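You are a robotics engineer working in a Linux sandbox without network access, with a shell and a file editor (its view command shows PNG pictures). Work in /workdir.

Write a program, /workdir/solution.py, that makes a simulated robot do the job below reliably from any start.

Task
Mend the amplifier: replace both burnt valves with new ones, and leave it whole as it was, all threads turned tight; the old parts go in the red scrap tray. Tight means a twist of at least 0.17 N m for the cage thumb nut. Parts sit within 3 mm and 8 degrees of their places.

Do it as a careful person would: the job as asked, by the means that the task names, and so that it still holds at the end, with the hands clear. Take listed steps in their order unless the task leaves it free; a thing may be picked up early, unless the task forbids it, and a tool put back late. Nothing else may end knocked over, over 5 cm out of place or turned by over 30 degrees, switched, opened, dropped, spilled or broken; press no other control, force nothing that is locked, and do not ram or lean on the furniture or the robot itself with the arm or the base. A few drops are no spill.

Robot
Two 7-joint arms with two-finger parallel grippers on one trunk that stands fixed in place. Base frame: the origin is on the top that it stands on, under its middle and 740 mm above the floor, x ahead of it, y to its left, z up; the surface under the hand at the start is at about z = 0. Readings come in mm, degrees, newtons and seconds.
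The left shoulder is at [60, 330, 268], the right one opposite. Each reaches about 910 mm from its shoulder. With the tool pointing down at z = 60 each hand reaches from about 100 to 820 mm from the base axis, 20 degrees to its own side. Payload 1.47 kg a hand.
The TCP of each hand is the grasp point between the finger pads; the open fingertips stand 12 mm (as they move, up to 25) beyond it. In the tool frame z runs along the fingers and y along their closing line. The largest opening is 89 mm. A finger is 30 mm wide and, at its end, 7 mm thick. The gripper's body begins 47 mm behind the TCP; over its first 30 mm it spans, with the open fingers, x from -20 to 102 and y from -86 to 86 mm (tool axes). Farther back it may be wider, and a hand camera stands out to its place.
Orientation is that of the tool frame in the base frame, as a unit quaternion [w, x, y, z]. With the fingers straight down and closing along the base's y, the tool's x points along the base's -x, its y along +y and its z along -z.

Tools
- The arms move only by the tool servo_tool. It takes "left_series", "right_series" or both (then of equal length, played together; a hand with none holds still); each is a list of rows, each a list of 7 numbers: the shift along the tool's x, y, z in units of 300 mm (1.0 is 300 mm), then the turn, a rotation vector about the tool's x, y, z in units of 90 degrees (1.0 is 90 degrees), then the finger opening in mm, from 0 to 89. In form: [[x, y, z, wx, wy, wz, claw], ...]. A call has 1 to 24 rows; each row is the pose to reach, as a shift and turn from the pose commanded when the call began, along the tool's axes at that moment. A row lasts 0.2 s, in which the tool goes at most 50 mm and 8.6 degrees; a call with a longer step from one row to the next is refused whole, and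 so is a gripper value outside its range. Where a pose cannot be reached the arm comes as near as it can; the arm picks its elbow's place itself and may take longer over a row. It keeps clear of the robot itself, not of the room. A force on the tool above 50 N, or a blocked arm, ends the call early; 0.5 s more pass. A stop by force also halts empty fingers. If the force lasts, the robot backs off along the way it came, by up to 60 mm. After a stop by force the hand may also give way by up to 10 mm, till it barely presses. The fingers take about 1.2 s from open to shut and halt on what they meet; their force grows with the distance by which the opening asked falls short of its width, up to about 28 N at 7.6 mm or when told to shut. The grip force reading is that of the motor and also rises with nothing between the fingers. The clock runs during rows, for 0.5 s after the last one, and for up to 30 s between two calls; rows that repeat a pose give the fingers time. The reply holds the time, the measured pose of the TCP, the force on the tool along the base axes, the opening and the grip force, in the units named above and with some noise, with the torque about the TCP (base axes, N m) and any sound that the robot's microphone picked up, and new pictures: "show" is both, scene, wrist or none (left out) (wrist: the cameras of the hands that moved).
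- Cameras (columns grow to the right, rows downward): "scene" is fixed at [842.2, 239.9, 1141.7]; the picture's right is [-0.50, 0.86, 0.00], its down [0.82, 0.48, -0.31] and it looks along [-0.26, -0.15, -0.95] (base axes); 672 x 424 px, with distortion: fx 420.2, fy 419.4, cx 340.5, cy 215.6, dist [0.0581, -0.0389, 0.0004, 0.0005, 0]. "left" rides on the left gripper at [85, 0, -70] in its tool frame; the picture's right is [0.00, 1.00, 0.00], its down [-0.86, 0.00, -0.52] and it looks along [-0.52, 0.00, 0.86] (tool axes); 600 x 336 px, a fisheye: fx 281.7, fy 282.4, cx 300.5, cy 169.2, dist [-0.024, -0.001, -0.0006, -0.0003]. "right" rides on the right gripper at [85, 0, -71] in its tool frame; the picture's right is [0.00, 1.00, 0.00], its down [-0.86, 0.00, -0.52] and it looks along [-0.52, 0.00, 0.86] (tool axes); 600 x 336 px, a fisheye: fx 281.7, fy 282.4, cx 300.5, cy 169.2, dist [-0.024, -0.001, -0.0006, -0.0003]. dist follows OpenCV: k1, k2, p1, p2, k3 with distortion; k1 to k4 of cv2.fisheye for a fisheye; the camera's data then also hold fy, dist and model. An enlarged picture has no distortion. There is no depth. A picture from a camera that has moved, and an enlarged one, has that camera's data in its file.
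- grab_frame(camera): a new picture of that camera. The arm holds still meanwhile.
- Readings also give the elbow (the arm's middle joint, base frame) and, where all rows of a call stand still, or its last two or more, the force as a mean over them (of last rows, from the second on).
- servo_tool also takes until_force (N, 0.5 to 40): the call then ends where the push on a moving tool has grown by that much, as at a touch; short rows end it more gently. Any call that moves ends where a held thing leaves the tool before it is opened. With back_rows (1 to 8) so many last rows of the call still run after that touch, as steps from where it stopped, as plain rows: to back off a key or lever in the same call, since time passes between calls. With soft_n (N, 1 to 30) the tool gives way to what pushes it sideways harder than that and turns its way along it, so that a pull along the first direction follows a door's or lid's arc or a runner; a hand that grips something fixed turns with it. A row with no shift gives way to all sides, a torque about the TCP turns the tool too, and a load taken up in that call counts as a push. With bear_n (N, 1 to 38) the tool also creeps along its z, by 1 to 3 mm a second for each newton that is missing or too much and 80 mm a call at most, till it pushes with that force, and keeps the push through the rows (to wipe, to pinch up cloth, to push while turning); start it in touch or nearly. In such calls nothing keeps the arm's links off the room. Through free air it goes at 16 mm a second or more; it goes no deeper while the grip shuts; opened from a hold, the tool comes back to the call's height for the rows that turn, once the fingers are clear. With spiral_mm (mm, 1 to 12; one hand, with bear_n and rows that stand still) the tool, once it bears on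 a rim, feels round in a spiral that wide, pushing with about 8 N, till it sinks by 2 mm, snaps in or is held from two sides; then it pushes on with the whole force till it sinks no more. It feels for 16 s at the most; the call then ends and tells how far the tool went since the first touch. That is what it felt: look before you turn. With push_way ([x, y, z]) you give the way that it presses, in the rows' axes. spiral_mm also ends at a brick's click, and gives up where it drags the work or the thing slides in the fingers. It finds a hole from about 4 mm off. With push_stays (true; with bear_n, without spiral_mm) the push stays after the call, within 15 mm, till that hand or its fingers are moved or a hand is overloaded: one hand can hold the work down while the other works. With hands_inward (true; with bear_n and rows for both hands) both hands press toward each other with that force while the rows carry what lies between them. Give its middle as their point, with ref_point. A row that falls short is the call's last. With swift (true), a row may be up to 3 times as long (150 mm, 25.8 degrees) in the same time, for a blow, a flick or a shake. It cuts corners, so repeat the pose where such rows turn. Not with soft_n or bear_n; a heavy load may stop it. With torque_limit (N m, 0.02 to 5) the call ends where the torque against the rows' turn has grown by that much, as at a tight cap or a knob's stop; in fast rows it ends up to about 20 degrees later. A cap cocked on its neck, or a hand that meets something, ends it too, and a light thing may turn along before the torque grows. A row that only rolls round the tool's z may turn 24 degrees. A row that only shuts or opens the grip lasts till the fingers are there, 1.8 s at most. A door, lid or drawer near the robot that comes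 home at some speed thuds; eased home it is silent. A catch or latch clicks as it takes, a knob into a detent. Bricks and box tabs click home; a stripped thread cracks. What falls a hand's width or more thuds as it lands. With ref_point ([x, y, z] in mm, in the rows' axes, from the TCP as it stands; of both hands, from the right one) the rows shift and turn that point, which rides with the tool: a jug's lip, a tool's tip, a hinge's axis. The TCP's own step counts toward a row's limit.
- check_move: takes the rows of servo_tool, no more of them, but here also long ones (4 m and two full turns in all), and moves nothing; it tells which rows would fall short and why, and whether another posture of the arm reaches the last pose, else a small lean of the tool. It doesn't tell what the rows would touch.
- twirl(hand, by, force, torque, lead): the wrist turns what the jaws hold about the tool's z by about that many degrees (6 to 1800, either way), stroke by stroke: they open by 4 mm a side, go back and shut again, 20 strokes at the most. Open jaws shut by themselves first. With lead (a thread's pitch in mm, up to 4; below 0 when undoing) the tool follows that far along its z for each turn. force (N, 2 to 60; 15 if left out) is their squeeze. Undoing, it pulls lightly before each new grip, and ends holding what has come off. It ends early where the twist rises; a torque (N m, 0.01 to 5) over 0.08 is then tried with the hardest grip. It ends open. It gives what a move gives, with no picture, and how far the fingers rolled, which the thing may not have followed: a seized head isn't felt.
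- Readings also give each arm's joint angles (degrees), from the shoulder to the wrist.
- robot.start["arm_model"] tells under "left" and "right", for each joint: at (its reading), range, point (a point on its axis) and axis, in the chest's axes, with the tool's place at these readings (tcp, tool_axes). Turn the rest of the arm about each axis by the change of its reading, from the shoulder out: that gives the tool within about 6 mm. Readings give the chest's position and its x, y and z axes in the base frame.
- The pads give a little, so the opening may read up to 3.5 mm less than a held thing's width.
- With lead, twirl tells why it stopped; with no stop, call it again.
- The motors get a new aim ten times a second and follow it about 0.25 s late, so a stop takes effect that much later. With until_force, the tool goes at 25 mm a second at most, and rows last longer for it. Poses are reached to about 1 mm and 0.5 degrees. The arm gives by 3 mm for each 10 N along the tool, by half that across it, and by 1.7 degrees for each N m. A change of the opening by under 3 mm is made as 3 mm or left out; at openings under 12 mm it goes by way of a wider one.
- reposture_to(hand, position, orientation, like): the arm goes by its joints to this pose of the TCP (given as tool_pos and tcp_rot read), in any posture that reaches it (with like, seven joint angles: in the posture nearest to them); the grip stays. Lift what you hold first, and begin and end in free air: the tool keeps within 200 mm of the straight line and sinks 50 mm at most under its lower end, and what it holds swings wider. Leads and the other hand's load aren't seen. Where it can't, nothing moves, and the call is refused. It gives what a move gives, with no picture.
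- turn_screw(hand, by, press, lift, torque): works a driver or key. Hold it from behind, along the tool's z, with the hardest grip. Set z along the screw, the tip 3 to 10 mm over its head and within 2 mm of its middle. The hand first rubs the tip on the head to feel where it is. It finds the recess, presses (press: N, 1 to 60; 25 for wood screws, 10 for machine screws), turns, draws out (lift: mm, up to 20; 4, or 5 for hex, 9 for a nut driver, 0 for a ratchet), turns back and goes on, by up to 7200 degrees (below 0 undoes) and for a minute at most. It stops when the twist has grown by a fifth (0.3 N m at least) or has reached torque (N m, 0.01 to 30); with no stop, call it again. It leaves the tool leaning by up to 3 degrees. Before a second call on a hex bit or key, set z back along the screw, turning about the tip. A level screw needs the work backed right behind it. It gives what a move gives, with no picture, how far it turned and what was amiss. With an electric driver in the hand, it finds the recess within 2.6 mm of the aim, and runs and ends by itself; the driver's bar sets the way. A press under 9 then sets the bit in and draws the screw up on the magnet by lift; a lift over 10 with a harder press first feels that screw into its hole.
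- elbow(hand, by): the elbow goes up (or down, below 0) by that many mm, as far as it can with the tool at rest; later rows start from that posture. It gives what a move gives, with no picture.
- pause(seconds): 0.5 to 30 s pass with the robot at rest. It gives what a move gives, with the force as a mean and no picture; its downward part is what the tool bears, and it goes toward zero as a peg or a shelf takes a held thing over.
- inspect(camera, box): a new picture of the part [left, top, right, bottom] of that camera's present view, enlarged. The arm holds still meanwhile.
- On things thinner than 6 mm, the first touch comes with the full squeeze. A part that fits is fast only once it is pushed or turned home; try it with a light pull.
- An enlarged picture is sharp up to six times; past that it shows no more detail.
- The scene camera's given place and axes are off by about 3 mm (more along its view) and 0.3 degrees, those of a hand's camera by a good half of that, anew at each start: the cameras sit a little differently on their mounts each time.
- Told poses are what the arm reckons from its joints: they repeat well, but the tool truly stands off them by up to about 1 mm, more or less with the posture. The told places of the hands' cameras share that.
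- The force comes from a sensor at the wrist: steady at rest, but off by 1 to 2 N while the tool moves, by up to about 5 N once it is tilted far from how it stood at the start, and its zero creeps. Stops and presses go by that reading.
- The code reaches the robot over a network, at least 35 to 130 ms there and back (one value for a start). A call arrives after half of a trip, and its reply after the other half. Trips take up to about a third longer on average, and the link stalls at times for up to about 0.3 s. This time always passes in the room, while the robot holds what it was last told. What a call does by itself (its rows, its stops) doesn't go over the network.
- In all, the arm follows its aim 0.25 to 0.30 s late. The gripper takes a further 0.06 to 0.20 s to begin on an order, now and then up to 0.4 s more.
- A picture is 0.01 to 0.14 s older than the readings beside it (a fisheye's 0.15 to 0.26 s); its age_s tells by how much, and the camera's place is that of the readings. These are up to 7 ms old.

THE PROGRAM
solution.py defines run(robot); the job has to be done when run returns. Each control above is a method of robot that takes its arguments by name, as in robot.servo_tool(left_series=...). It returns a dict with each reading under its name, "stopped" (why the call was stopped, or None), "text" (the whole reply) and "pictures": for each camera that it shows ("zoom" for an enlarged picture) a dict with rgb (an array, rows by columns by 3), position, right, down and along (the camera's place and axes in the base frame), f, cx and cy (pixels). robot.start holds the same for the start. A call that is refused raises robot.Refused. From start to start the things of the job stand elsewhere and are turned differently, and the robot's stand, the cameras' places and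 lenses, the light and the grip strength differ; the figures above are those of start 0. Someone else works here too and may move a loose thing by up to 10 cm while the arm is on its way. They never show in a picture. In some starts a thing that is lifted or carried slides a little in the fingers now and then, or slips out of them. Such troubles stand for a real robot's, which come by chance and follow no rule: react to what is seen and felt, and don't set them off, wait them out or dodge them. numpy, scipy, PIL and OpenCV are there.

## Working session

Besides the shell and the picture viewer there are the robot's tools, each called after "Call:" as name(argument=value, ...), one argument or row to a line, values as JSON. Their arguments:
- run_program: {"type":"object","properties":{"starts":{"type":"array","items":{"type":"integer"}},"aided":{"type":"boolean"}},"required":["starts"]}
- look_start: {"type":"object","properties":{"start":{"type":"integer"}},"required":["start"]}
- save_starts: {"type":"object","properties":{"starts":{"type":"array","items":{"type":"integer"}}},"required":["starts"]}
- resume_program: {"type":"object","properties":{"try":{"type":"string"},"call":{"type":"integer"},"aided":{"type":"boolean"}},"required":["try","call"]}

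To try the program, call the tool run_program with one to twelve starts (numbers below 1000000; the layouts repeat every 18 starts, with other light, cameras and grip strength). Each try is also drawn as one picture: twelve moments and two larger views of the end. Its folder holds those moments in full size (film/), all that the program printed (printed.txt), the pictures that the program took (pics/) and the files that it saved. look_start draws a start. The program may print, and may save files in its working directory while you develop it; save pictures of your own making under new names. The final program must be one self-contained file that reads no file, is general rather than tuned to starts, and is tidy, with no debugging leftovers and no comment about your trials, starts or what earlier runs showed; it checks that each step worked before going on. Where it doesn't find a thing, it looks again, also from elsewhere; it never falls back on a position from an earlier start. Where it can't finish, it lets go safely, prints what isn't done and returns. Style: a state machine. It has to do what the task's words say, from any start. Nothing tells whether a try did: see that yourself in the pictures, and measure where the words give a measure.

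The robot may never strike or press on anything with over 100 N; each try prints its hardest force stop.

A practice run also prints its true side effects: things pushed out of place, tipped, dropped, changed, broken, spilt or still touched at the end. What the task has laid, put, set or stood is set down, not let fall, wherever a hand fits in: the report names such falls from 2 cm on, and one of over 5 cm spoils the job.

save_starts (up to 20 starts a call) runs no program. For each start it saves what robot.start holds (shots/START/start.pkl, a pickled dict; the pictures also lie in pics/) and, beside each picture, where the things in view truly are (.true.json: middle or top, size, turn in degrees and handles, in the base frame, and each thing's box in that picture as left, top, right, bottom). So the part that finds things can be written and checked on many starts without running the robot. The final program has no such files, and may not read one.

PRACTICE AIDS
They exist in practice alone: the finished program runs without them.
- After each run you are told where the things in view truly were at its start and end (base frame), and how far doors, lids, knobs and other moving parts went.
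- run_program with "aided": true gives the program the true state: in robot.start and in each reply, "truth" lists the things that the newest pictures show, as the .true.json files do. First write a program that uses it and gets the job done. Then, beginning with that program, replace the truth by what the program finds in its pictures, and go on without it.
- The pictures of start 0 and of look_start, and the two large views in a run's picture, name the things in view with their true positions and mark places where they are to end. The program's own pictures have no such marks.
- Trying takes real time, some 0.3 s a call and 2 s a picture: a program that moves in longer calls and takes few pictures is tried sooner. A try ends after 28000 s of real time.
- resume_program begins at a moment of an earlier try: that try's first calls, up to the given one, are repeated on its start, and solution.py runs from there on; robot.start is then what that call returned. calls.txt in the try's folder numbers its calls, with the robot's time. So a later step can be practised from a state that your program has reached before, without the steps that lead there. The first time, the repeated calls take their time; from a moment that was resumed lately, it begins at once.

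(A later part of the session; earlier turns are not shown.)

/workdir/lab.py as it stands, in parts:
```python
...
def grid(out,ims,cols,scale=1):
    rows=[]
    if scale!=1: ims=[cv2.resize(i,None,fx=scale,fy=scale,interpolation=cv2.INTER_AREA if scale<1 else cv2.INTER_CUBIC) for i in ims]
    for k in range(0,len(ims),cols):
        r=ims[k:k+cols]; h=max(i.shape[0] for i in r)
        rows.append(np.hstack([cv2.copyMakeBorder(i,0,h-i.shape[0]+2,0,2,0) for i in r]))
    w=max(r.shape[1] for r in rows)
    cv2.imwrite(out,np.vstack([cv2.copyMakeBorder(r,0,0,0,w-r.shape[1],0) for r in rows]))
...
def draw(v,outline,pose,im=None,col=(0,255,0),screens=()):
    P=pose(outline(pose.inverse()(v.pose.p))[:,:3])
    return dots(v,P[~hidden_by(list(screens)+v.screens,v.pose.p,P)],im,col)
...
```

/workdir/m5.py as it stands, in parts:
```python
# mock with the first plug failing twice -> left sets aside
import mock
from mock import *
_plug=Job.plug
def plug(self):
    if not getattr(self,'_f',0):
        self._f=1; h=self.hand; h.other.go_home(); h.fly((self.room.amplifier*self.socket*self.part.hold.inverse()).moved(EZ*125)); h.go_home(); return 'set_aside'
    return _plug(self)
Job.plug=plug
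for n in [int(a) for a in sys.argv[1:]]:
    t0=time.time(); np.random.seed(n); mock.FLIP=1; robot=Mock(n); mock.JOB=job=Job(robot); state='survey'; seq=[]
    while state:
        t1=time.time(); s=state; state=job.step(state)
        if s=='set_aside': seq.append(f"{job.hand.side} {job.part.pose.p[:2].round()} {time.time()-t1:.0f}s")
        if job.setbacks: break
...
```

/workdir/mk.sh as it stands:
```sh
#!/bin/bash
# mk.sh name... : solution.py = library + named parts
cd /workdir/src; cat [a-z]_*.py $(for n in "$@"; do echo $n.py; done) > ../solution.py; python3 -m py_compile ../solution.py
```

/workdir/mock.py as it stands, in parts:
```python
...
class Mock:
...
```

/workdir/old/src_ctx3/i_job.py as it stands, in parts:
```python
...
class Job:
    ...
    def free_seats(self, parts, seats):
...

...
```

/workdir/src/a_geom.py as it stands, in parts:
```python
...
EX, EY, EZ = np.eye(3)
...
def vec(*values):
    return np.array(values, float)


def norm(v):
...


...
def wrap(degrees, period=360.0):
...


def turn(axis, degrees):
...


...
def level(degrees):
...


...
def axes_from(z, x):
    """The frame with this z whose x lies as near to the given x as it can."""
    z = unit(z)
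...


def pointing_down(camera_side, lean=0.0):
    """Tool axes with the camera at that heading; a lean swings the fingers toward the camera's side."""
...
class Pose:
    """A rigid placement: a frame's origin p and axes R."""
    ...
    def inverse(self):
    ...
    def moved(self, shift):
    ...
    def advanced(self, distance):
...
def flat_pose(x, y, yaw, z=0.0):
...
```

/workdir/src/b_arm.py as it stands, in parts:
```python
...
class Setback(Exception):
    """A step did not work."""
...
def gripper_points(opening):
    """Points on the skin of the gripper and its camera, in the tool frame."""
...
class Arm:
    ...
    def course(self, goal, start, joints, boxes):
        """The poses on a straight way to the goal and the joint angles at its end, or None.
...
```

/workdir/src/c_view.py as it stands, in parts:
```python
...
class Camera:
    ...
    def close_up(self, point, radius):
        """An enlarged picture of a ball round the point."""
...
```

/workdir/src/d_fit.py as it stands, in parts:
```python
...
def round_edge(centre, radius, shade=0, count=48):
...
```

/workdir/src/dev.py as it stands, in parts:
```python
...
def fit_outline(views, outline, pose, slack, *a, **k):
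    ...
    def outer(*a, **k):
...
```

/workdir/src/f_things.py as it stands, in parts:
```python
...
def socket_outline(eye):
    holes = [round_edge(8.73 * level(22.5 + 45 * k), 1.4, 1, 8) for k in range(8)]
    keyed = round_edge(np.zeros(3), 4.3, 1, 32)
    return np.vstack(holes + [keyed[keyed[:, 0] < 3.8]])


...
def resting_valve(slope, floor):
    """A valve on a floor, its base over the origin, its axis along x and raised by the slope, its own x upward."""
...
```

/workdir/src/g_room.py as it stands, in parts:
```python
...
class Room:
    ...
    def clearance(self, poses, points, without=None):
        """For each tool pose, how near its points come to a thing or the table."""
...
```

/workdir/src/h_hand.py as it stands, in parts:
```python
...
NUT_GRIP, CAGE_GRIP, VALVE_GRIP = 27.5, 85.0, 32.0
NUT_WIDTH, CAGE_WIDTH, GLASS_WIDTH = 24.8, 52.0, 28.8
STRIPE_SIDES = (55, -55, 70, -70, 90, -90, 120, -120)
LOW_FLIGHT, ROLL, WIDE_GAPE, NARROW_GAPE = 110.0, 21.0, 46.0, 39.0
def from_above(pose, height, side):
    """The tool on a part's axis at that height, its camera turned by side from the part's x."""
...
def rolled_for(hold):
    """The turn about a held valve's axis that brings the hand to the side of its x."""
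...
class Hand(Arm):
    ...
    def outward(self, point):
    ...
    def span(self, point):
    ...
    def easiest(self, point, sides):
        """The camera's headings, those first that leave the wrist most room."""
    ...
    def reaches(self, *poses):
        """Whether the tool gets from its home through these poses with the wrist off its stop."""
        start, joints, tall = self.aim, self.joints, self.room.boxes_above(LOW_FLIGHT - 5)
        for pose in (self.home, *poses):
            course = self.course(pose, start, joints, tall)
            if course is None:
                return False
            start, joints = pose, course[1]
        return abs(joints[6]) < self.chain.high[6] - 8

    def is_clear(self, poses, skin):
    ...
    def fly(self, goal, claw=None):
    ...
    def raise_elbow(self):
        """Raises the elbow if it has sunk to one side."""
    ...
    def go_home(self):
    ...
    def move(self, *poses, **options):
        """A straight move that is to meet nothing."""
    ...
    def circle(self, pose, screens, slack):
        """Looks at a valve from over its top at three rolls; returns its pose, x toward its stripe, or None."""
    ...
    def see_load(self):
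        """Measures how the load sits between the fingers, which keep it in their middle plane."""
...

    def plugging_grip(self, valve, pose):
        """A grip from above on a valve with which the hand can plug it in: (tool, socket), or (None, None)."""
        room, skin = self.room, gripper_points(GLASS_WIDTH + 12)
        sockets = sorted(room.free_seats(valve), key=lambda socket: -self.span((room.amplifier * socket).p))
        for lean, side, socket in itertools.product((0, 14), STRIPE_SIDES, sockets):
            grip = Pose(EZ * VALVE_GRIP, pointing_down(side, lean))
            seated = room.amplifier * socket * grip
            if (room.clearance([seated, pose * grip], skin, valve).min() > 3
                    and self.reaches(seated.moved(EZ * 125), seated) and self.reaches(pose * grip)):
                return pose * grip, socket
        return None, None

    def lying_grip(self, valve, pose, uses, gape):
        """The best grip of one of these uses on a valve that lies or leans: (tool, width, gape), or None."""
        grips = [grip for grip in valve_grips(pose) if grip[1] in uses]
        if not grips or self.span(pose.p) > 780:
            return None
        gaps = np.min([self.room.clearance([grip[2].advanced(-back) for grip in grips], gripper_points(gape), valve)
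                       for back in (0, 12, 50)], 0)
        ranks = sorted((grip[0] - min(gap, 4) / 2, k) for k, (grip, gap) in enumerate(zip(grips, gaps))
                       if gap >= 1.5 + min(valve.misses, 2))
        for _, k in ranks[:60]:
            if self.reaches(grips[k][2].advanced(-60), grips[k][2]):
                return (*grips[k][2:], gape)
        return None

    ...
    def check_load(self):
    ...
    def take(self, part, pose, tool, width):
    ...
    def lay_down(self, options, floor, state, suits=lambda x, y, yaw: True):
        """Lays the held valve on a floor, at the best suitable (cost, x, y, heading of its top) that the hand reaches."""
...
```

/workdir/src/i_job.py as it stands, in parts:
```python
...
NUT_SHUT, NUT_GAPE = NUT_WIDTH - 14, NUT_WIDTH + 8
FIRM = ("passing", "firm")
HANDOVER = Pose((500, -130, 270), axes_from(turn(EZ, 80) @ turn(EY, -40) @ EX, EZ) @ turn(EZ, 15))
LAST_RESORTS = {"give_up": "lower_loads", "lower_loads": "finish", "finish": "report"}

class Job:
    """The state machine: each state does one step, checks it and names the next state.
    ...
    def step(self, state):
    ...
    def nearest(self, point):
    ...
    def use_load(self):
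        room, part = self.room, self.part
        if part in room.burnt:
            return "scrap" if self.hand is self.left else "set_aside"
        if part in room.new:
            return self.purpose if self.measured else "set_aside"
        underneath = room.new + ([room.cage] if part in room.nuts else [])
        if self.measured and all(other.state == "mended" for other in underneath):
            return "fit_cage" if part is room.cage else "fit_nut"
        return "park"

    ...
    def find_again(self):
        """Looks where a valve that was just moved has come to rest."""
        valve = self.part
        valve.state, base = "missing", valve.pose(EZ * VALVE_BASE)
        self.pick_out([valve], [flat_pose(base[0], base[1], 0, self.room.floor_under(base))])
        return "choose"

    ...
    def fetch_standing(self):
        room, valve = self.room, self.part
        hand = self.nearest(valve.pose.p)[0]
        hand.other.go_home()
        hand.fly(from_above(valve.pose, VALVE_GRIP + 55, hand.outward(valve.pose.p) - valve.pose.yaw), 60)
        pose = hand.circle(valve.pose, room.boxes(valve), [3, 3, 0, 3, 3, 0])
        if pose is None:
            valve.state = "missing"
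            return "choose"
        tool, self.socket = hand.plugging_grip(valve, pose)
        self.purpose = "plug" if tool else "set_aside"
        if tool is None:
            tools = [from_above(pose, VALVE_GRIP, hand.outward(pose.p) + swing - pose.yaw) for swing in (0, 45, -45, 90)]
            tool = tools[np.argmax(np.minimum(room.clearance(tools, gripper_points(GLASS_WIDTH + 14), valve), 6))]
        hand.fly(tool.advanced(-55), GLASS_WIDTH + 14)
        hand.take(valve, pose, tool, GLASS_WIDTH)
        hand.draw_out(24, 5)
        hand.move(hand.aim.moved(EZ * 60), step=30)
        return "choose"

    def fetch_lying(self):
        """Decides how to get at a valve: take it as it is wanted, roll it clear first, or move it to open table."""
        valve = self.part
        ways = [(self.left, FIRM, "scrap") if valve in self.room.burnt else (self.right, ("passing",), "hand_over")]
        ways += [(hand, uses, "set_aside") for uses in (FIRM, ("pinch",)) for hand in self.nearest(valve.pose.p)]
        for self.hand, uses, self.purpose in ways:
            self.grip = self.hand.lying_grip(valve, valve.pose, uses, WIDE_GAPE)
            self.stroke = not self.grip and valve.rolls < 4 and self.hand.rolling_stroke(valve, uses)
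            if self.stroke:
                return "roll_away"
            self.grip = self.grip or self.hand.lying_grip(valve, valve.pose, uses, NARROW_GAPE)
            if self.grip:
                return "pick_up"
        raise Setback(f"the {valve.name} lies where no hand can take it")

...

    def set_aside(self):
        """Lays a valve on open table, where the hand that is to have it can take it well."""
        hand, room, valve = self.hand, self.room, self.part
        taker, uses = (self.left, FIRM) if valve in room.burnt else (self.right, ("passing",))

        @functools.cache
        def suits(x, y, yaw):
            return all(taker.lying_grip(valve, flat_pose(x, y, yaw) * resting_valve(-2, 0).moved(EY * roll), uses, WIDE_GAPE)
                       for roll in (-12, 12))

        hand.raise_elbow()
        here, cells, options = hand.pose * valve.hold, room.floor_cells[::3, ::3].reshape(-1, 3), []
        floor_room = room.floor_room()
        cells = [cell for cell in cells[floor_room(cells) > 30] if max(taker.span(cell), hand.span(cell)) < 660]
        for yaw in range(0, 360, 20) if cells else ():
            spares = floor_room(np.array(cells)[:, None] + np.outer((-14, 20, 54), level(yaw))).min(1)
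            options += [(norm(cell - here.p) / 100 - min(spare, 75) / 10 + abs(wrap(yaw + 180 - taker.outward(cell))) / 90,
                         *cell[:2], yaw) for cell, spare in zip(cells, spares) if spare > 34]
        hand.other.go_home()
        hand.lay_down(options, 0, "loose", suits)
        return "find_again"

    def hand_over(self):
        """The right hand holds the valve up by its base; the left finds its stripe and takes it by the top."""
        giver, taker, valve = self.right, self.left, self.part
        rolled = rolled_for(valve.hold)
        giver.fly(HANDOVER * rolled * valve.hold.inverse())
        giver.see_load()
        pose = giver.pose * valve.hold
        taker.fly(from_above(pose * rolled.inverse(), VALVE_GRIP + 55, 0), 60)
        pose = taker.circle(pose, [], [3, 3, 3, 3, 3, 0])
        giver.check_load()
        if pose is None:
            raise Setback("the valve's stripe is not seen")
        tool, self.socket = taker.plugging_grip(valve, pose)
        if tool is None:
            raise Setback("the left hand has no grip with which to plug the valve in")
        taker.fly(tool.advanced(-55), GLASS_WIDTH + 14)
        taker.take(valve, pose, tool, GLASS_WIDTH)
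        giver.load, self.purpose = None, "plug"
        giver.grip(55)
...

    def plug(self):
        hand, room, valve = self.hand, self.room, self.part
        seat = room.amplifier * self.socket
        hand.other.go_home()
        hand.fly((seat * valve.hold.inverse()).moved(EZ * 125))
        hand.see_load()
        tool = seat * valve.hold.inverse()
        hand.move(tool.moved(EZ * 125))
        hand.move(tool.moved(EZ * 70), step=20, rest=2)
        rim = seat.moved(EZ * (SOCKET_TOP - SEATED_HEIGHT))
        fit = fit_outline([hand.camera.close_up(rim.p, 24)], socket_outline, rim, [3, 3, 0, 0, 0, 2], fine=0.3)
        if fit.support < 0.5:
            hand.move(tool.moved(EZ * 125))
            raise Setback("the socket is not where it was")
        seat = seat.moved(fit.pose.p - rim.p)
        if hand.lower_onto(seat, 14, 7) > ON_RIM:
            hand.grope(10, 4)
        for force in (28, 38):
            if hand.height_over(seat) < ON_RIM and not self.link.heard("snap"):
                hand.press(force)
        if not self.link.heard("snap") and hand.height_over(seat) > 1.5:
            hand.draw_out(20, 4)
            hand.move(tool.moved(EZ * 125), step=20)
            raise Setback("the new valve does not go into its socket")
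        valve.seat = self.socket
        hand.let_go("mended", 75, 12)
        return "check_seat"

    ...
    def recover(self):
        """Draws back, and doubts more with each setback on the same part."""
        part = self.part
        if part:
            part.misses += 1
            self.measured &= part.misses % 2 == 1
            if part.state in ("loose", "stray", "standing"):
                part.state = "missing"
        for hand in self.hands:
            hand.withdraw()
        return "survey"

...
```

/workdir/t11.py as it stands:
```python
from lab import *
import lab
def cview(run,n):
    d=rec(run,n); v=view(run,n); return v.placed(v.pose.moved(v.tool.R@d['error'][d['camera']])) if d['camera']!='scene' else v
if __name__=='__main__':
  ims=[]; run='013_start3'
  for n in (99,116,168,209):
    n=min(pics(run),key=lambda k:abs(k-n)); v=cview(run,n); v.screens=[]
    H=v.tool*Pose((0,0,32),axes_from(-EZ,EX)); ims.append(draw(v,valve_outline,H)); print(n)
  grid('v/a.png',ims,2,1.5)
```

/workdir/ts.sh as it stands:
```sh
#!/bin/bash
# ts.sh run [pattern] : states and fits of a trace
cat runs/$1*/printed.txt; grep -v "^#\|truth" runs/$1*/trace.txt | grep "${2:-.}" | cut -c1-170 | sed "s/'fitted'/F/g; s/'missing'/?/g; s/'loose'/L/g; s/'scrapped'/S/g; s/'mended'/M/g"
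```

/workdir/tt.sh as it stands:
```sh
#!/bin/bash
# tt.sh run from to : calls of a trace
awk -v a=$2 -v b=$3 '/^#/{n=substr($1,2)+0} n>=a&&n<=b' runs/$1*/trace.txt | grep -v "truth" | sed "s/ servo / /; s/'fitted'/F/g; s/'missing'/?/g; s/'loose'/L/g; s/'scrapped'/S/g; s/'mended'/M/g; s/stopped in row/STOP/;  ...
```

```bash
cd /workdir; cat m_a.txt m_b.txt | grep -v mended; cat mocks.sh
```

```text
0 OK ['left [ 259. -193.] 4s'] []
1 OK ['left [ 473. -148.] 2s'] []
2 OK ['right [ 430. -257.] 1s'] []
3 OK ['right [ 401. -238.] 1s'] []
4 OK ['right [ 484. -275.] 0s'] []
5 OK ['right [ 358. -239.] 2s'] []
6 OK ['right [ 430. -257.] 1s'] []
7 OK ['left [ 241. -211.] 4s'] []
8 OK ['right [ 340. -257.] 1s'] []
9 OK ['right [ 245. -245.] 1s'] []
10 OK ['left [ 276. -276.] 1s'] []
11 OK ['right [ 358. -239.] 1s'] []
12 OK ['left [ 258. -258.] 1s'] []
13 OK ['left [322. 281.] 3s', 'right [ 457. -179.] 1s'] []
find_again: the left hand finds no way to [420. 380. 360.]
14 FAIL ['left [ 259. -283.] 8s'] []
15 OK ['right [ 340. -257.] 1s'] []
16 OK ['left [365. 266.] 1s', 'right [ 443. -181.] 0s'] []
17 OK ['left [403. -67.] 1s'] []
#!/bin/bash
cd /workdir; python3 mock.py $(seq 0 17) > m_a.txt 2>&1 & 
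cd /workdir; python3 mock.py $(seq 18 35) > m_b.txt 2>&1; wait
cat m_a.txt m_b.txt | grep -v "is mended" | grep -v "OK.*report \[\]$" | cut -c1-250; echo "ok: $(cat m_a.txt m_b.txt | grep -c 'OK.*report \[\]$')"; grep -h "set_aside\|<" m_a.txt m_b.txt | cut -c1-90
```

```bash
cd /workdir; cat > ed.py <<'EOF'
def sub(p, old, new):
    p='/workdir/src/'+p if not p.startswith('/') else p
    s=open(p).read(); assert s.count(old)==1,(p,old,s.count(old)); open(p,'w').write(s.replace(old,new))
def between(p, a, b, new):
    p='/workdir/src/'+p if not p.startswith('/') else p
    s=open(p).read(); assert s.count(a)==1,(p,a,s.count(a)); i=s.index(a); j=s.index(b,i); open(p,'w').write(s[:i]+new+s[j:])
EOF
python3 - <<'EOF'
from ed import *
between('h_hand.py','    def plugging_grip(','    def lying_grip(','''    def top_grip(self, valve, pose):
        """A grip on a valve's top, and the socket that the hand can plug it into with that grip, if there is one."""
        room, skin = self.room, gripper_points(GLASS_WIDTH + 12)
        sockets = sorted(room.free_seats(valve), key=lambda socket: -self.span((room.amplifier * socket).p))
        for lean, side, socket in itertools.product((0, 14), STRIPE_SIDES, sockets):
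            grip = Pose(EZ * VALVE_GRIP, pointing_down(side, lean))
            seated = room.amplifier * socket * grip
            if (room.clearance([seated, pose * grip], skin, valve).min() > 3
                    and self.reaches(seated.moved(EZ * 125), seated) and self.reaches(pose * grip)):
                return pose * grip, socket
        for side in self.easiest(pose.p, pose.yaw + np.arange(0, 360, 30)):
            tool = from_above(pose, VALVE_GRIP, side - pose.yaw)
            if room.clearance([tool], skin, valve)[0] > 3 and self.reaches(tool):
                return tool, None
        raise Setback(f"the {self.side} hand has no grip on the {valve.name}")

''')
between('i_job.py','        tool, self.socket = hand.plugging_grip(valve, pose)','        hand.fly(tool.advanced(-55), GLASS_WIDTH + 14)','''        tool, self.socket = hand.top_grip(valve, pose)
        self.purpose = "plug" if self.socket else "set_aside"
''')
between('i_job.py','        valve = self.part\n        ways = [','        for self.hand, uses, self.purpose in ways:','''        valve, hands = self.part, self.nearest(self.part.pose.p)
        ways = [(self.left, FIRM, "scrap") if valve in self.room.burnt else (hands[0], PASSING, "hand_over")]
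        ways += [(hand, uses, "set_aside") for uses in (FIRM, ("pinch",)) for hand in hands]
''')
sub('i_job.py','FIRM = ("passing", "firm")','PASSING, FIRM = ("passing",), ("passing", "firm")')
sub('i_job.py','''HANDOVER = Pose((500, -130, 270), axes_from(turn(EZ, 80) @ turn(EY, -40) @ EX, EZ) @ turn(EZ, 15))
''','''HANDOVERS = {giver: Pose((500, -130 * way, 270), axes_from(level(80 * way) + 0.84 * EZ, EZ) @ turn(EZ, 15 * way))
             for giver, way in (("right", 1), ("left", -1))}
''')
between('i_job.py','    def set_aside(self):','    def plug(self):','''    def set_aside(self):
        """Lays a valve on open table, where the hand that is to have it can take it well."""
        hand, room, valve = self.hand, self.room, self.part
        taker, uses = (self.left, FIRM) if valve in room.burnt else (hand, PASSING)

        @functools.cache
        def suits(x, y, yaw):
            poses = [flat_pose(x, y, yaw) * resting_valve(-2, 0).moved(EY * roll) for roll in (-12, 12)]
            return all(taker.lying_grip(valve, pose, uses, WIDE_GAPE) for pose in poses)

        hand.raise_elbow()
        here, cells, options = hand.pose * valve.hold, room.floor_cells[::3, ::3].reshape(-1, 3), []
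        floor_room = room.floor_room()
        cells = np.array([cell for cell in cells[floor_room(cells) > 30]
                          if taker.span(cell) < min(660, taker.other.span(cell) - 30) and hand.span(cell) < 680])
        for yaw in range(0, 360, 20) if len(cells) else ():
            spares = floor_room(cells[:, None] + np.outer((-14, 20, 54), level(yaw))).min(1)
            options += [(norm(cell - here.p) / 100 - min(spare, 75) / 10 + max(0, 380 - hand.span(cell)) / 40
                         + abs(wrap(yaw + 180 - taker.outward(cell))) / 90, *cell[:2], yaw)
                        for cell, spare in zip(cells, spares) if spare > 34]
        hand.other.go_home()
        hand.lay_down(options, 0, "loose", suits)
        return "find_again"

    def hand_over(self):
        """One hand holds the valve up by its base; the other finds its stripe and takes it by the top."""
        giver, taker, valve = self.hand, self.hand.other, self.part
        rolled = rolled_for(valve.hold)
        giver.fly(HANDOVERS[giver.side] * rolled * valve.hold.inverse())
        giver.see_load()
        pose = giver.pose * valve.hold
        taker.fly(from_above(pose * rolled.inverse(), VALVE_GRIP + 55, 0), 60)
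        pose = taker.circle(pose, [], [3, 3, 3, 3, 3, 0])
        giver.check_load()
        if pose is None:
            raise Setback("the valve's stripe is not seen")
        tool, self.socket = taker.top_grip(valve, pose)
        taker.fly(tool.advanced(-55), GLASS_WIDTH + 14)
        taker.take(valve, pose, tool, GLASS_WIDTH)
        giver.load, self.purpose = None, "plug" if self.socket else "set_aside"
        giver.grip(55)
        giver.move(giver.aim.advanced(-70), step=25)
        taker.check_load()
        giver.go_home()
        return "choose"

''')
sub('i_job.py','''            return self.purpose if self.measured else "set_aside"''','''            return self.purpose''')
sub('i_job.py','''socket_outline, rim, [3, 3, 0, 0, 0, 2], fine=0.3)''','''socket_outline, rim, [5, 5, 0, 0, 0, 2], fine=0.3)''')
sub('i_job.py','''close_up(rim.p, 24)''','''close_up(rim.p, 28)''')
sub('i_job.py','''            if part.state in ("loose", "stray", "standing"):
                part.state = "missing"
''','''            if part.state in ("loose", "stray", "standing"):
                part.state = "missing"
            elif part.state == "held" and part.misses % 3 == 0:
                self.purpose = "set_aside"
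''')
sub('f_things.py','''    return np.vstack(holes + [keyed[keyed[:, 0] < 3.8]])''','''    return np.vstack(holes + [keyed[keyed[:, 0] < 3.8], round_edge(np.zeros(3), 14.3, 0, 24)])''')
EOF
cat > t22.py <<'EOF'
from t11 import *
ims=[]
for run,n,p,yaw in (('019_start85',192,(561.3,42.6),-1.8),('019_start85',287,(562.9,94.7),-1.8)):
    v=cview(run,n); pose=flat_pose(*p,yaw,54); ims.append(draw(v,socket_outline,pose))
    for d in ((0,0),(5,0),(0,-6),(-4,4),(6,5)):
        f=fit_outline([v],socket_outline,pose.moved(vec(*d,0)),[5,5,0,0,0,2],fine=.3); print(d,(f.pose.p-pose.p).round(2),round(f.support,2))
grid('v/a.png',ims,2,.7)
EOF
python3 t22.py; export OMP_NUM_THREADS=1 OPENBLAS_NUM_THREADS=1; (timeout 500 python3 m5.py 0 1 2 3 4 5 6 7 8 > m_a.txt 2>&1 & timeout 500 python3 m5.py 9 10 11 12 13 14 15 16 17 > m_b.txt 2>&1; wait); cat m_a.txt m_b.txt | grep -v mended
```

```text
(0, 0) [-0.04  0.03  0.  ] 0.92
(5, 0) [-0.04  0.03  0.  ] 0.9
(0, -6) [-0.04  0.03  0.  ] 0.9
(-4, 4) [-0.04  0.03  0.  ] 0.9
(6, 5) [-0.04  0.02 -0.  ] 0.9
(0, 0) [ 0.04 -0.03 -0.  ] 0.9
(5, 0) [ 0.04 -0.03  0.  ] 0.91
(0, -6) [ 0.04 -0.03 -0.  ] 0.93
(-4, 4) [ 0.03 -0.03  0.  ] 0.9
(6, 5) [ 0.04 -0.03  0.  ] 0.92
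0 OK ['left [677. 140.] 1s'] []
1 OK ['left [497. 431.] 0s'] []
2 OK ['right [ 430. -257.] 0s'] []
3 OK ['right [ 383. -188.] 0s'] []
4 OK ['right [ 484. -275.] 0s'] []
5 OK ['right [ 448. -239.] 1s'] []
6 OK ['right [ 430. -257.] 1s'] []
7 OK ['left [376. 317.] 1s'] []
8 OK ['right [ 412. -259.] 0s'] []
9 OK ['right [ 502. -239.] 0s'] []
10 OK ['left [376. 335.] 1s'] []
11 OK ['right [ 419. -224.] 1s'] []
12 OK ['left [659.  68.] 1s'] []
13 OK ['left [340. 299.] 1s', 'right [ 457. -179.] 1s'] []
14 OK ['left [443. 284.] 1s'] []
15 OK ['right [ 340. -239.] 1s'] []
16 OK ['left [376. 299.] 1s', 'right [ 443. -181.] 0s'] []
17 OK ['left [437. 392.] 0s', 'right [455. -62.] 1s'] []
```

```bash
cd /workdir; export OMP_NUM_THREADS=1 OPENBLAS_NUM_THREADS=1; timeout 570 ./mocks.sh; ./mk.sh dev e10; cat src/e10.py
```

```text
3 OK sim 498s calls 223 cpu 7s fetch_part[614, 174] fetch_part[386, -54] fetch_part[458, 306] report [(116, 'right', array([ 500., -206.,   93.])), (116, 'right', array([ 500., -206.,   93.]))]
ok: 35
13 OK sim 550s calls 253 cpu 9s roll_away set_aside fetch_part[410, 42] fetch_part[422, 19
16 OK sim 565s calls 261 cpu 10s roll_away roll_away set_aside fetch_part[434, 18] fetch_p
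30 OK sim 554s calls 252 cpu 9s roll_away set_aside fetch_part[338, -186] fetch_part[458, 
31 OK sim 552s calls 253 cpu 10s roll_away set_aside fetch_part[410, 42] fetch_part[422, 1


MAX_SETBACKS = 4
```

```bash
cd /workdir; cat > m6.py <<'EOF'
import mock
from mock import *
n=3; np.random.seed(n); robot=Mock(n); mock.JOB=job=Job(robot); state='survey'
_s=Mock.servo_tool
def st(s,**k):
    r=_s(s,**k); h='left' if 'left_series' in k else 'right'
    if 108<s.calls<121: print(s.calls,state,h,len(k[h+'_series']),np.round(s.now[h+'_tool_pos']),np.round(s.now[h+'_joint angles']),[f.function for f in __import__('inspect').stack()[3:6]])
    return r
Mock.servo_tool=st
while state and robot.calls<122: state=job.step(state)
EOF
python3 m6.py
```

```text
109 plug right 1 [479.  81. 241.] [ 36.  23.  11.  85.  -4.  72. -30.] ['play', 'go', 'move']
110 plug right 5 [479.  81. 186.] [ 38.  25.   8.  91.  -4.  64. -30.] ['play', 'go', 'move']
111 plug right 3 [479.  81. 135.] [ 39.  28.   7.  96.  -4.  57. -30.] ['play', 'go', 'move']
112 plug right 4 [479.  81. 116.] [ 40.  29.   5.  97.  -3.  54. -31.] ['play', 'go', 'feel']
113 plug right 1 [479.  81. 116.] [ 40.  29.   5.  97.  -3.  54. -31.] ['play', 'grip', 'let_go']
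114 plug right 4 [479.  81. 191.] [ 41.  24.   4.  91.  -2.  65. -31.] ['play', 'go', 'move']
115 pick_up right 13 [ 420. -380.  360.] [ 12. -23. -15. 117.  -6.  85.  -2.] ['play', 'try_flight', 'fly']
116 pick_up right 16 [ 500. -206.   93.] [  5.   8.   6. 133.  25.  38. 179.] ['play', 'try_flight', 'fly']
117 pick_up right 1 [ 500. -206.   93.] [  5.   8.   6. 133.  25.  38. 179.] ['play', 'grip', 'hover']
118 pick_up right 1 [ 500. -206.   93.] [  5.   8.   5. 133.  25.  38. 179.] ['play', 'go', 'move']
119 pick_up right 13 [ 500. -190.   35.] [  9.  17.   5. 133.  30.  30. 176.] ['play', 'go', 'feel']
120 pick_up right 1 [ 500. -190.   35.] [  9.  17.   4. 133.  30.  30. 176.] ['play', 'grip', 'grip']
```

```bash
cd /workdir; python3 - <<'EOF'
from ed import *
sub('h_hand.py','''            if course is None:
                return False
            start, joints = pose, course[1]
        return abs(joints[6]) < self.chain.high[6] - 8
''','''            if course is None or abs(course[1][6]) > self.chain.high[6] - 12:
                return False
            start, joints = pose, course[1]
        return True
''')
EOF
export OMP_NUM_THREADS=1 OPENBLAS_NUM_THREADS=1; timeout 570 ./mocks.sh; ./mk.sh dev e10
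```

```text
ok: 36
13 OK sim 550s calls 253 cpu 8s roll_away set_aside fetch_part[410, 42] fetch_part[422, 19
16 OK sim 566s calls 261 cpu 9s roll_away roll_away set_aside fetch_part[434, 18] fetch_pa
30 OK sim 554s calls 252 cpu 7s roll_away set_aside fetch_part[338, -186] fetch_part[458, 
31 OK sim 552s calls 253 cpu 8s roll_away set_aside fetch_part[410, 42] fetch_part[422, 19
```

Call:
run_program(
  starts=[60,89],
)

```text
start 60: the program ran to its end; ended at 645 s after 328 calls; force stops 0; side effects: none; picture: runs/022_start60/film.png
truly, at the start (base frame, mm): amplifier chassis middle [585.0, 65.0, 77.0], turned 98.0 degrees; valve cage middle [579.0, 64.0, 96.0], turned 98.0 degrees; new valve middle [596.0, -294.0, 54.0], turned 87.0 degrees; new valve middle [601.0, -220.0, 54.0], turned 87.0 degrees; cage thumb nut middle [588.0, -3.0, 149.0], turned 98.0 degrees; cage thumb nut middle [569.0, 131.0, 149.0], turned 98.0 degrees; burnt valve middle [582.0, 38.0, 84.0], turned 98.0 degrees; burnt valve middle [575.0, 90.0, 84.0], turned 98.0 degrees; red scrap tray top [612.0, 371.0, 3.0], turned 96.0 degrees; amplifier leaflet middle [221.0, 31.0, 133.0], turned 105.0 degrees; valve block middle [598.0, -257.0, 12.0], turned 87.0 degrees; orange jack plug middle [348.0, 446.0, 16.0], turned 1.0 degrees; orange jack plug middle [314.0, 446.0, 16.0], turned 0.0 degrees; blue jack plug middle [274.0, 446.0, 16.0], turned 178.0 degrees
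truly, at the end (base frame, mm): amplifier chassis middle [585.0, 65.0, 77.0], turned 98.0 degrees; valve cage middle [578.0, 64.0, 96.0], turned 97.0 degrees; new valve middle [585.0, 38.0, 89.0], turned 98.0 degrees; new valve middle [578.0, 90.0, 89.0], turned 98.0 degrees; cage thumb nut middle [588.0, -4.0, 148.0], turned -79.0 degrees; cage thumb nut middle [569.0, 131.0, 149.0], turned -68.0 degrees; burnt valve middle [672.0, 392.0, 18.0], turned -165.0 degrees; burnt valve middle [579.0, 370.0, 19.0], turned 121.0 degrees; red scrap tray top [612.0, 371.0, 3.0], turned 96.0 degrees; green band t-shirt middle [411.0, -544.0, 46.0], its own corners (two of the hem, then the upper outer ends) [[313.0, -501.0, 2.0], [345.0, -520.0, 1.0], [315.0, -584.0, 30.0], [315.0, -569.0, 4.0]], the middle of its top edge [470.0, -565.0, 79.0], 13% lying open; orange jack plug middle [348.0, 446.0, 16.0], turned 1.0 degrees; orange jack plug middle [314.0, 446.0, 16.0], turned 0.0 degrees; blue jack plug middle [274.0, 446.0, 16.0], turned 178.0 degrees; blue jack plug middle [240.0, 446.0, 16.0], turned 1.0 degrees; red scrap tray middle [612.0, 371.0, 15.0], turned 96.0 degrees; orange patch cord middle [331.0, 564.0, 12.0]
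The amplifier is mended.

start 89: the program ran to its end; ended at 824 s after 420 calls; force stops 0; side effects: none; picture: runs/022_start89/film.png
truly, at the start (base frame, mm): amplifier chassis middle [658.0, 166.0, 77.0], turned 92.0 degrees; valve cage middle [651.0, 166.0, 96.0], turned 92.0 degrees; new valve middle [578.0, -137.0, 15.0], turned -7.0 degrees; new valve middle [690.0, -87.0, 15.0], turned -8.0 degrees; cage thumb nut middle [653.0, 98.0, 149.0], turned 92.0 degrees; cage thumb nut middle [649.0, 234.0, 149.0], turned 92.0 degrees; burnt valve middle [652.0, 140.0, 84.0], turned 92.0 degrees; burnt valve middle [650.0, 192.0, 84.0], turned 92.0 degrees; red scrap tray top [674.0, 464.0, 3.0], turned 98.0 degrees; amplifier leaflet middle [278.0, 229.0, 133.0], turned 96.0 degrees; green band t-shirt middle [461.0, -444.0, 46.0], its own corners (two of the hem, then the upper outer ends) [[363.0, -401.0, 2.0], [395.0, -420.0, 1.0], [365.0, -484.0, 30.0], [365.0, -469.0, 4.0]], the middle of its top edge [520.0, -465.0, 79.0], 13% lying open
truly, at the end (base frame, mm): amplifier chassis middle [658.0, 166.0, 77.0], turned 91.0 degrees; valve cage middle [652.0, 166.0, 96.0], turned 92.0 degrees; new valve middle [652.0, 192.0, 84.0], turned 91.0 degrees; new valve middle [653.0, 140.0, 84.0], turned 91.0 degrees; cage thumb nut middle [653.0, 98.0, 149.0], turned -52.0 degrees; cage thumb nut middle [649.0, 234.0, 149.0], turned -50.0 degrees; burnt valve middle [711.0, 483.0, 19.0], turned 16.0 degrees; burnt valve middle [641.0, 443.0, 19.0], turned 125.0 degrees; red scrap tray top [674.0, 464.0, 3.0], turned 98.0 degrees; green band t-shirt middle [461.0, -444.0, 46.0], its own corners (two of the hem, then the upper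 outer ends) [[363.0, -401.0, 2.0], [395.0, -420.0, 1.0], [365.0, -484.0, 30.0], [365.0, -469.0, 4.0]], the middle of its top edge [520.0, -465.0, 79.0], 13% lying open; amplifier leaflet middle [317.0, 234.0, 133.0], turned 90.0 degrees; orange jack plug middle [398.0, 546.0, 16.0], turned 1.0 degrees; orange jack plug middle [364.0, 546.0, 16.0], turned 0.0 degrees; blue jack plug middle [324.0, 546.0, 16.0], turned 178.0 degrees; blue jack plug middle [290.0, 546.0, 16.0], turned 1.0 degrees; pink jack plug middle [250.0, 546.0, 16.0], turned 178.0 degrees
set_aside: there is no place to lay the new valve
The amplifier is mended.
```

```bash
cd /workdir; ./ts.sh 022_start60 | grep -n "== plug\|== check_seat" | cut -c1-60; a=$(grep -o "== plug (call [0-9]*" runs/022_start60/trace.txt | grep -o "[0-9]*$"); for n in $a; do ./tt.sh 022_start60 $((n+1)) $((n+15)) 250; echo; done
```

```text
64:== plug (call 157) real 853s [L, L, L, S, S, 'held', 'sta
67:== check_seat (call 171) real 919s [L, L, L, S, S, M, 'st
72:== plug (call 187) real 966s [L, L, L, S, S, M, 'held']
75:== check_seat (call 200) real 1030s [L, L, L, S, S, M, M]
87:== check_seat (call 234) real 1174s [L, L, M, S, S, M, M]
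95:== check_seat (call 280) real 1450s [M, L, M, S, S, M, M]
103:== check_seat (call 325) real 1719s [M, M, M, S, S, M, M
#158 t=320.1 (6r) r[9] [420.2,-379.8,360.0] F[0.2,0.2,-0.2] T[-0.02,0.03,0.0] op 28.7/28.0 j7 -3.0
#159 t=323.7 (9r) r[14] [575.3,88.9,238.6] F[0.0,0.3,-0.1] T[-0.03,0.01,0.0] op 28.7/27.8 j7 -20.9
#160 t=323.7 (1r) inspe right
     fit see_load valve_outline sup 0.79 seen 0.87 moved [-0.2, -0.9, 0.1] 1.2deg -> [574.9,87.9,206.7] yaw 7.8 z[0.015,0.021,1.0]
#161 t=324.7 (2r) r[1] [575.0,88.9,238.2] F[0.0,0.2,-0.4] T[-0.04,0.0,-0.01] op 28.7/28.3 j7 -20.8
#162 t=326.3 (4r) r[5] [574.8,89.2,183.5] F[0.3,0.4,-0.5] T[-0.06,0.04,0.0] op 28.7/28.5 j7 -20.4
#163 t=326.3 (1r) inspe right
     fit plug socket_outline sup 0.98 seen 1.00 moved [0.2, 0.7, -0.0] 0.0deg -> [575.3,89.4,54.0] yaw 7.7 z[0.0,0.0,1.0]
#164 t=327.7 (4r) r[3] [575.5,89.3,132.6] F[0.2,0.2,0.0] T[-0.02,0.03,-0.01] op 28.7/27.8 j7 -20.0
#165 t=328.5 (3r) r[1] [574.7,89.8,135.0] F[0.3,0.5,-0.4] T[-0.08,0.04,-0.01] op 28.7/27.5 j7 -20.3
#166 t=329.4 (2r) r[1] [574.7,89.4,134.8] F[0.1,0.2,-0.5] T[-0.02,0.02,0.0] op 28.7/28.1 j7 -20.2
#167 t=331.9 (7r) r[10] [575.3,89.7,122.6] F[0.7,0.3,0.6] T[0.03,0.0,-0.02] op 28.7/28.0 j7 -20.1 until_force=7 STOP 10 : FORCE
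#168 t=334.9 (10r) r[12] [577.9,94.3,119.5] F[-5.5,-3.1,27.6] T[-0.15,0.34,-0.05] op 28.7/27.9 j7 -19.8 bear_n=28
#169 t=338.0 (9r) r[12] [579.3,96.8,109.7] F[-5.0,-1.7,34.6] T[-0.02,0.4,-0.14] op 28.7/27.4 j7 -19.6 bear_n=38
#170 t=339.6 (4r) r[1] [579.2,96.5,109.7] F[0.2,0.5,0.1] T[-0.07,0.04,-0.02] op 40.3/0.1 j7 -19.4
#171 t=341.1 (3r) r[4] [573.1,88.3,154.0] F[0.4,0.2,0.0] T[-0.03,0.07,0.0] op 40.3/0.1 j7 -20.4
== check_seat (call 171) real 919s [L, L, L, S, S, M, 'standing']
#172 t=341.1 (1r) inspe right
     fit sight valve_outline sup 0.47 seen 1.00 moved [-0.1, -0.9, -0.8] 0.0deg -> [575.0,87.9,83.2] yaw 7.8 z[0.0,0.0,1.0]
== fetch_standing (call 172) real 920s [L, L, L, S, S, M, 'standing']

#188 t=369.1 (10r) r[17] [582.5,38.0,242.1] F[0.2,0.2,-0.4] T[-0.01,0.03,-0.01] op 28.7/28.0 j7 -23.7
#189 t=369.1 (1r) inspe right
     fit see_load valve_outline sup 0.73 seen 0.88 moved [-0.4, -1.1, -0.2] 1.5deg -> [582.1,36.4,209.8] yaw 7.6 z[0.008,0.029,1.0]
#190 t=370.1 (2r) r[1] [582.5,37.5,242.2] F[0.2,0.3,-0.3] T[-0.03,0.02,0.0] op 28.7/28.2 j7 -24.0
#191 t=371.7 (4r) r[5] [582.9,37.4,187.1] F[0.2,0.3,-0.5] T[-0.04,0.03,-0.01] op 28.7/27.8 j7 -23.6
#192 t=371.7 (1r) inspe right
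     fit plug socket_outline sup 0.99 seen 1.00 moved [0.4, 0.5, -0.0] 0.0deg -> [582.5,37.7,54.0] yaw 7.7 z[0.0,0.0,1.0]
#193 t=373.1 (3r) r[3] [583.3,38.1,137.1] F[0.1,0.1,-0.3] T[-0.01,0.02,-0.01] op 28.7/28.0 j7 -23.1
#194 t=373.9 (2r) r[1] [582.5,38.2,134.7] F[0.2,0.3,-0.3] T[-0.03,0.02,0.0] op 28.7/27.5 j7 -23.4
#195 t=374.7 (3r) r[1] [582.5,38.1,135.2] F[0.0,0.2,-0.2] T[-0.02,0.01,-0.02] op 28.7/27.7 j7 -23.9
#196 t=377.2 (8r) r[10] [583.1,38.5,122.8] F[0.1,0.0,0.6] T[-0.03,0.03,-0.01] op 28.7/27.4 j7 -24.7 until_force=7 STOP 9 : FORCE
#197 t=380.3 (10r) r[12] [585.8,42.7,119.6] F[-6.3,-2.6,27.7] T[-0.16,0.45,-0.08] op 28.7/28.1 j7 -24.5 bear_n=28
#198 t=383.3 (10r) r[12] [586.8,45.6,111.1] F[-6.7,-0.8,35.1] T[0.03,0.42,-0.16] op 28.7/27.8 j7 -24.4 bear_n=38
#199 t=385.4 (6r) r[1] [586.7,45.1,111.2] F[0.3,0.1,0.1] T[-0.01,0.04,0.0] op 40.3/0.1 j7 -24.5
#200 t=386.8 (3r) r[4] [581.9,36.7,156.5] F[0.2,0.1,0.2] T[0.0,0.04,0.0] op 40.3/0.0 j7 -25.0
== check_seat (call 200) real 1030s [L, L, L, S, S, M, M]
#201 t=386.8 (1r) inspe right
     fit sight valve_outline sup 0.57 seen 1.00 moved [0.9, 0.3, 2.4] 0.0deg -> [583.0,37.5,86.4] yaw 7.8 z[-0.0,-0.0,1.0]
== fetch_part (call 201) real 1031s [L, L, L, S, S, M, M]
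#202 t=390.7 (7r) r[15] [418.4,-380.5,360.7] F[0.5,0.2,0.4] T[-0.03,0.07,-0.01] op 88.7/0.1 j7 -4.5
```

```bash
cd /workdir; grep -h "bear_n=\(10\|28\|38\)\|until_force=7" runs/022_start89/trace.txt | cut -c1-230; ./ts.sh 022_start89 | grep -v "furnish\|mount_error\|  fit see_load\|looks_b" | cut -c1-130 | sed -n 18,200p | grep -v "fit sight" | head -70; grep -n "STOP\|stopped" runs/022_start89/trace.txt | grep -v "FORCE\|until_force\|torque_l" | cut -c1-200
```

```text
#236 t=486.0 (6r) servo l[10] [652.4,141.6,122.2] F[0.3,0.3,0.8] T[-0.06,0.0,0.0] op 28.8/27.7 j7 62.7 until_force=7 hardest press of base, trunk or arm so far: 44 N stopped in row 9 (left hand): FORCE
#237 t=489.2 (9r) servo l[12] [653.1,141.3,115.0] F[-12.8,2.9,27.6] T[0.07,0.56,0.01] op 28.8/28.0 j7 62.5 bear_n=28 heard: snap hardest press of base, trunk or arm so far: 44 N
#306 t=594.3 (8r) servo l[10] [650.7,194.0,122.1] F[0.8,0.4,0.3] T[-0.02,-0.06,-0.02] op 28.8/27.7 j7 44.5 until_force=7 hardest press of base, trunk or arm so far: 44 N stopped in row 9 (left hand): FORCE
#307 t=597.4 (9r) servo l[12] [651.6,193.5,115.5] F[-13.3,0.8,27.5] T[0.12,0.52,-0.05] op 28.8/28.2 j7 44.5 bear_n=28 heard: snap hardest press of base, trunk or arm so far: 44 N
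== scrap (call 104) real 655s [L, L, L, 'held', F, ?, ?]
     fit see_tray tray_outline sup 0.55 seen 0.91 moved [-0.2, 1.2, -0.0] 1.3deg -> [670.6,449.4,-0.0] yaw 97.9 z[0.0,-0.0,1.0]
== check_tray (call 112) real 696s [L, L, L, S, F, ?, ?]
     fit see_tray tray_outline sup 0.66 seen 1.00 moved [5.7, 1.1, -0.0] 0.1deg -> [676.3,450.4,-0.0] yaw 97.9 z[0.0,-0.0,1.0]
      fit_loose_valve 1.00 [638.2,444.6,16.1] yaw -167.5 z[-0.787,-0.617,-0.003]
== pull_valve (call 114) real 705s [L, L, L, S, F, ?, ?]
     fit pull_valve <lambda> sup 0.67 seen 0.52 moved [0.4, 0.3, 0.0] 0.5deg -> [650.7,166.8,0.0] yaw 92.2 z[0.0,-0.0,1.0]
== scrap (call 124) real 741s [L, L, L, S, 'held', ?, ?]
     fit see_tray tray_outline sup 0.64 seen 0.91 moved [0.1, 0.1, 0.0] 0.1deg -> [676.4,450.6,-0.0] yaw 97.8 z[0.0,-0.0,1.0]
== check_tray (call 132) real 777s [L, L, L, S, S, ?, ?]
     fit see_tray tray_outline sup 0.99 seen 1.00 moved [-1.3, 11.7, 0.0] 0.0deg -> [675.1,462.3,0.0] yaw 97.9 z[-0.0,-0.0,1.0]
      fit_loose_valve 1.00 [708.4,483.3,8.9] yaw 112.2 z[-0.403,0.91,-0.094]
      fit_loose_valve 1.00 [638.6,443.5,17.2] yaw -150.0 z[-0.789,-0.615,-0.01]
== search_seats (call 134) real 784s [L, L, L, S, S, ?, ?]
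== search_block (call 134) real 784s [L, L, L, S, S, ?, ?]
     fit search_block block_outline sup 1.00 seen 1.00 moved [1.1, 0.3, -0.0] 0.1deg -> [631.3,-131.2,-0.0] yaw 89.8 z[0.0,-0.0,1.
     fit search_block block_outline sup 0.99 seen 1.00 moved [-0.7, 0.5, -0.0] 0.2deg -> [630.6,-130.7,-0.0] yaw 90.0 z[-0.0,-0.0,
     fit search_block valve_outline sup 0.15 seen 1.00 moved [1.3, 4.8, 0.0] 1.7deg -> [631.9,-88.9,54.0] yaw 90.0 z[-0.014,-0.026
     fit search_block valve_outline sup 0.08 seen 1.00 moved [-0.1, -0.2, 0.0] 0.8deg -> [630.4,-167.9,54.0] yaw 90.0 z[-0.011,0.0
      likely valve [[679, -67, 0], [579, -119, 0], [535, -387, 0], [623, 37, 110], [855, -271, 0], [511, -367, 0], [475, -355, 0],
      fit_loose_valve 1.00 [690.4,-87.7,13.0] yaw -88.0 z[0.032,-0.998,-0.049]
      fit_loose_valve 1.00 [579.2,-137.5,12.9] yaw -87.9 z[0.051,-0.998,-0.044]
== fetch_lying (call 152) real 844s [L, L, L, S, S, L, L]
== roll_away (call 152) real 845s [L, L, L, S, S, L, L]
== find_again (call 162) real 880s [L, L, L, S, S, L, L]
      fit_loose_valve 1.00 [700.5,-87.8,13.1] yaw -87.9 z[0.045,-0.998,-0.045]
== fetch_lying (call 166) real 893s [L, L, L, S, S, L, L]
== pick_up (call 166) real 894s [L, L, L, S, S, L, L]
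== set_aside (call 177) real 931s [L, L, L, S, S, 'held', L]
!! SETBACK set_aside
== recover (call 177) real 1406s [L, L, L, S, S, 'held', L]
== survey (call 179) real 1482s [L, L, L, S, S, 'held', L]
== set_aside (call 188) real 1513s [L, L, L, S, S, 'held', L]
== find_again (call 194) real 1541s [L, L, L, S, S, L, L]
      fit_loose_valve 1.00 [439.2,-191.3,13.4] yaw -159.9 z[-0.941,-0.338,-0.03]
== fetch_lying (call 198) real 1554s [L, L, L, S, S, L, L]
== pick_up (call 198) real 1554s [L, L, L, S, S, L, L]
== hand_over (call 208) real 1582s [L, L, L, S, S, 'held', L]
     fit circle valve_outline sup 0.75 seen 0.85 moved [-0.3, 1.5, -0.2] 0.6deg -> [500.5,-126.5,270.1] yaw -77.8 z[0.124,0.748,0.
      stripe_turned [500.5,-126.5,270.1] yaw 158.7 z[0.124,0.748,0.651] clarity 0.64
== plug (call 227) real 1652s [L, L, L, S, S, 'held', L]
     fit plug socket_outline sup 0.91 seen 1.00 moved [-0.1, 0.6, 0.0] 0.1deg -> [650.9,141.2,54.0] yaw 1.8 z[-0.0,-0.0,1.0]
== check_seat (call 239) real 1702s [L, L, L, S, S, M, L]
== fetch_lying (call 240) real 1703s [L, L, L, S, S, M, L]
== roll_away (call 240) real 1703s [L, L, L, S, S, M, L]
== find_again (call 251) real 1737s [L, L, L, S, S, M, L]
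      fit_loose_valve 1.00 [563.7,-137.5,13.5] yaw -88.0 z[0.046,-0.998,-0.045]
== fetch_lying (call 255) real 1750s [L, L, L, S, S, M, L]
== roll_away (call 255) real 1750s [L, L, L, S, S, M, L]
== find_again (call 265) real 1782s [L, L, L, S, S, M, L]
      fit_loose_valve 1.00 [541.7,-138.7,13.5] yaw -87.9 z[0.076,-0.996,-0.047]
== fetch_lying (call 269) real 1794s [L, L, L, S, S, M, L]
== pick_up (call 269) real 1794s [L, L, L, S, S, M, L]
== hand_over (call 279) real 1825s [L, L, L, S, S, M, 'held']
     fit circle valve_outline sup 0.75 seen 0.86 moved [-0.2, 5.5, 0.6] 1.2deg -> [500.4,-125.8,268.9] yaw -77.6 z[0.15,0.747,0.64
      stripe_turned [500.4,-125.8,268.9] yaw -40.0 z[0.15,0.747,0.648] clarity 0.44
== plug (call 297) real 1906s [L, L, L, S, S, M, 'held']
     fit plug socket_outline sup 0.90 seen 1.00 moved [0.1, 0.8, 0.0] 0.1deg -> [649.6,193.3,54.0] yaw 1.8 z[-0.0,-0.0,1.0]
== check_seat (call 309) real 1954s [L, L, L, S, S, M, M]
== fetch_part (call 310) real 1955s [L, L, L, S, S, M, M]
== fit_cage (call 319) real 1981s [L, L, 'held', S, S, M, M]
== check_seat (call 329) real 2025s [L, L, M, S, S, M, M]
== fetch_part (call 330) real 2026s [L, L, M, S, S, M, M]
== fit_nut (call 339) real 2050s ['held', L, M, S, S, M, M]
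     fit fit_nut stud_outline sup 0.91 seen 1.00 moved [0.8, 0.9, -0.0] 0.0deg -> [649.0,235.4,142.5] yaw 91.7 z[-0.0,-0.0,1.0]
== screw_down (call 348) real 2080s ['started', L, M, S, S, M, M]
== check_seat (call 373) real 2293s [M, L, M, S, S, M, M]
== fetch_part (call 374) real 2294s [M, L, M, S, S, M, M]
== fit_nut (call 383) real 2318s [M, 'held', M, S, S, M, M]
     fit fit_nut stud_outline sup 0.91 seen 1.00 moved [0.7, 0.6, -0.0] 0.0deg -> [653.1,99.2,142.5] yaw 91.7 z[-0.0,0.0,1.0]
```

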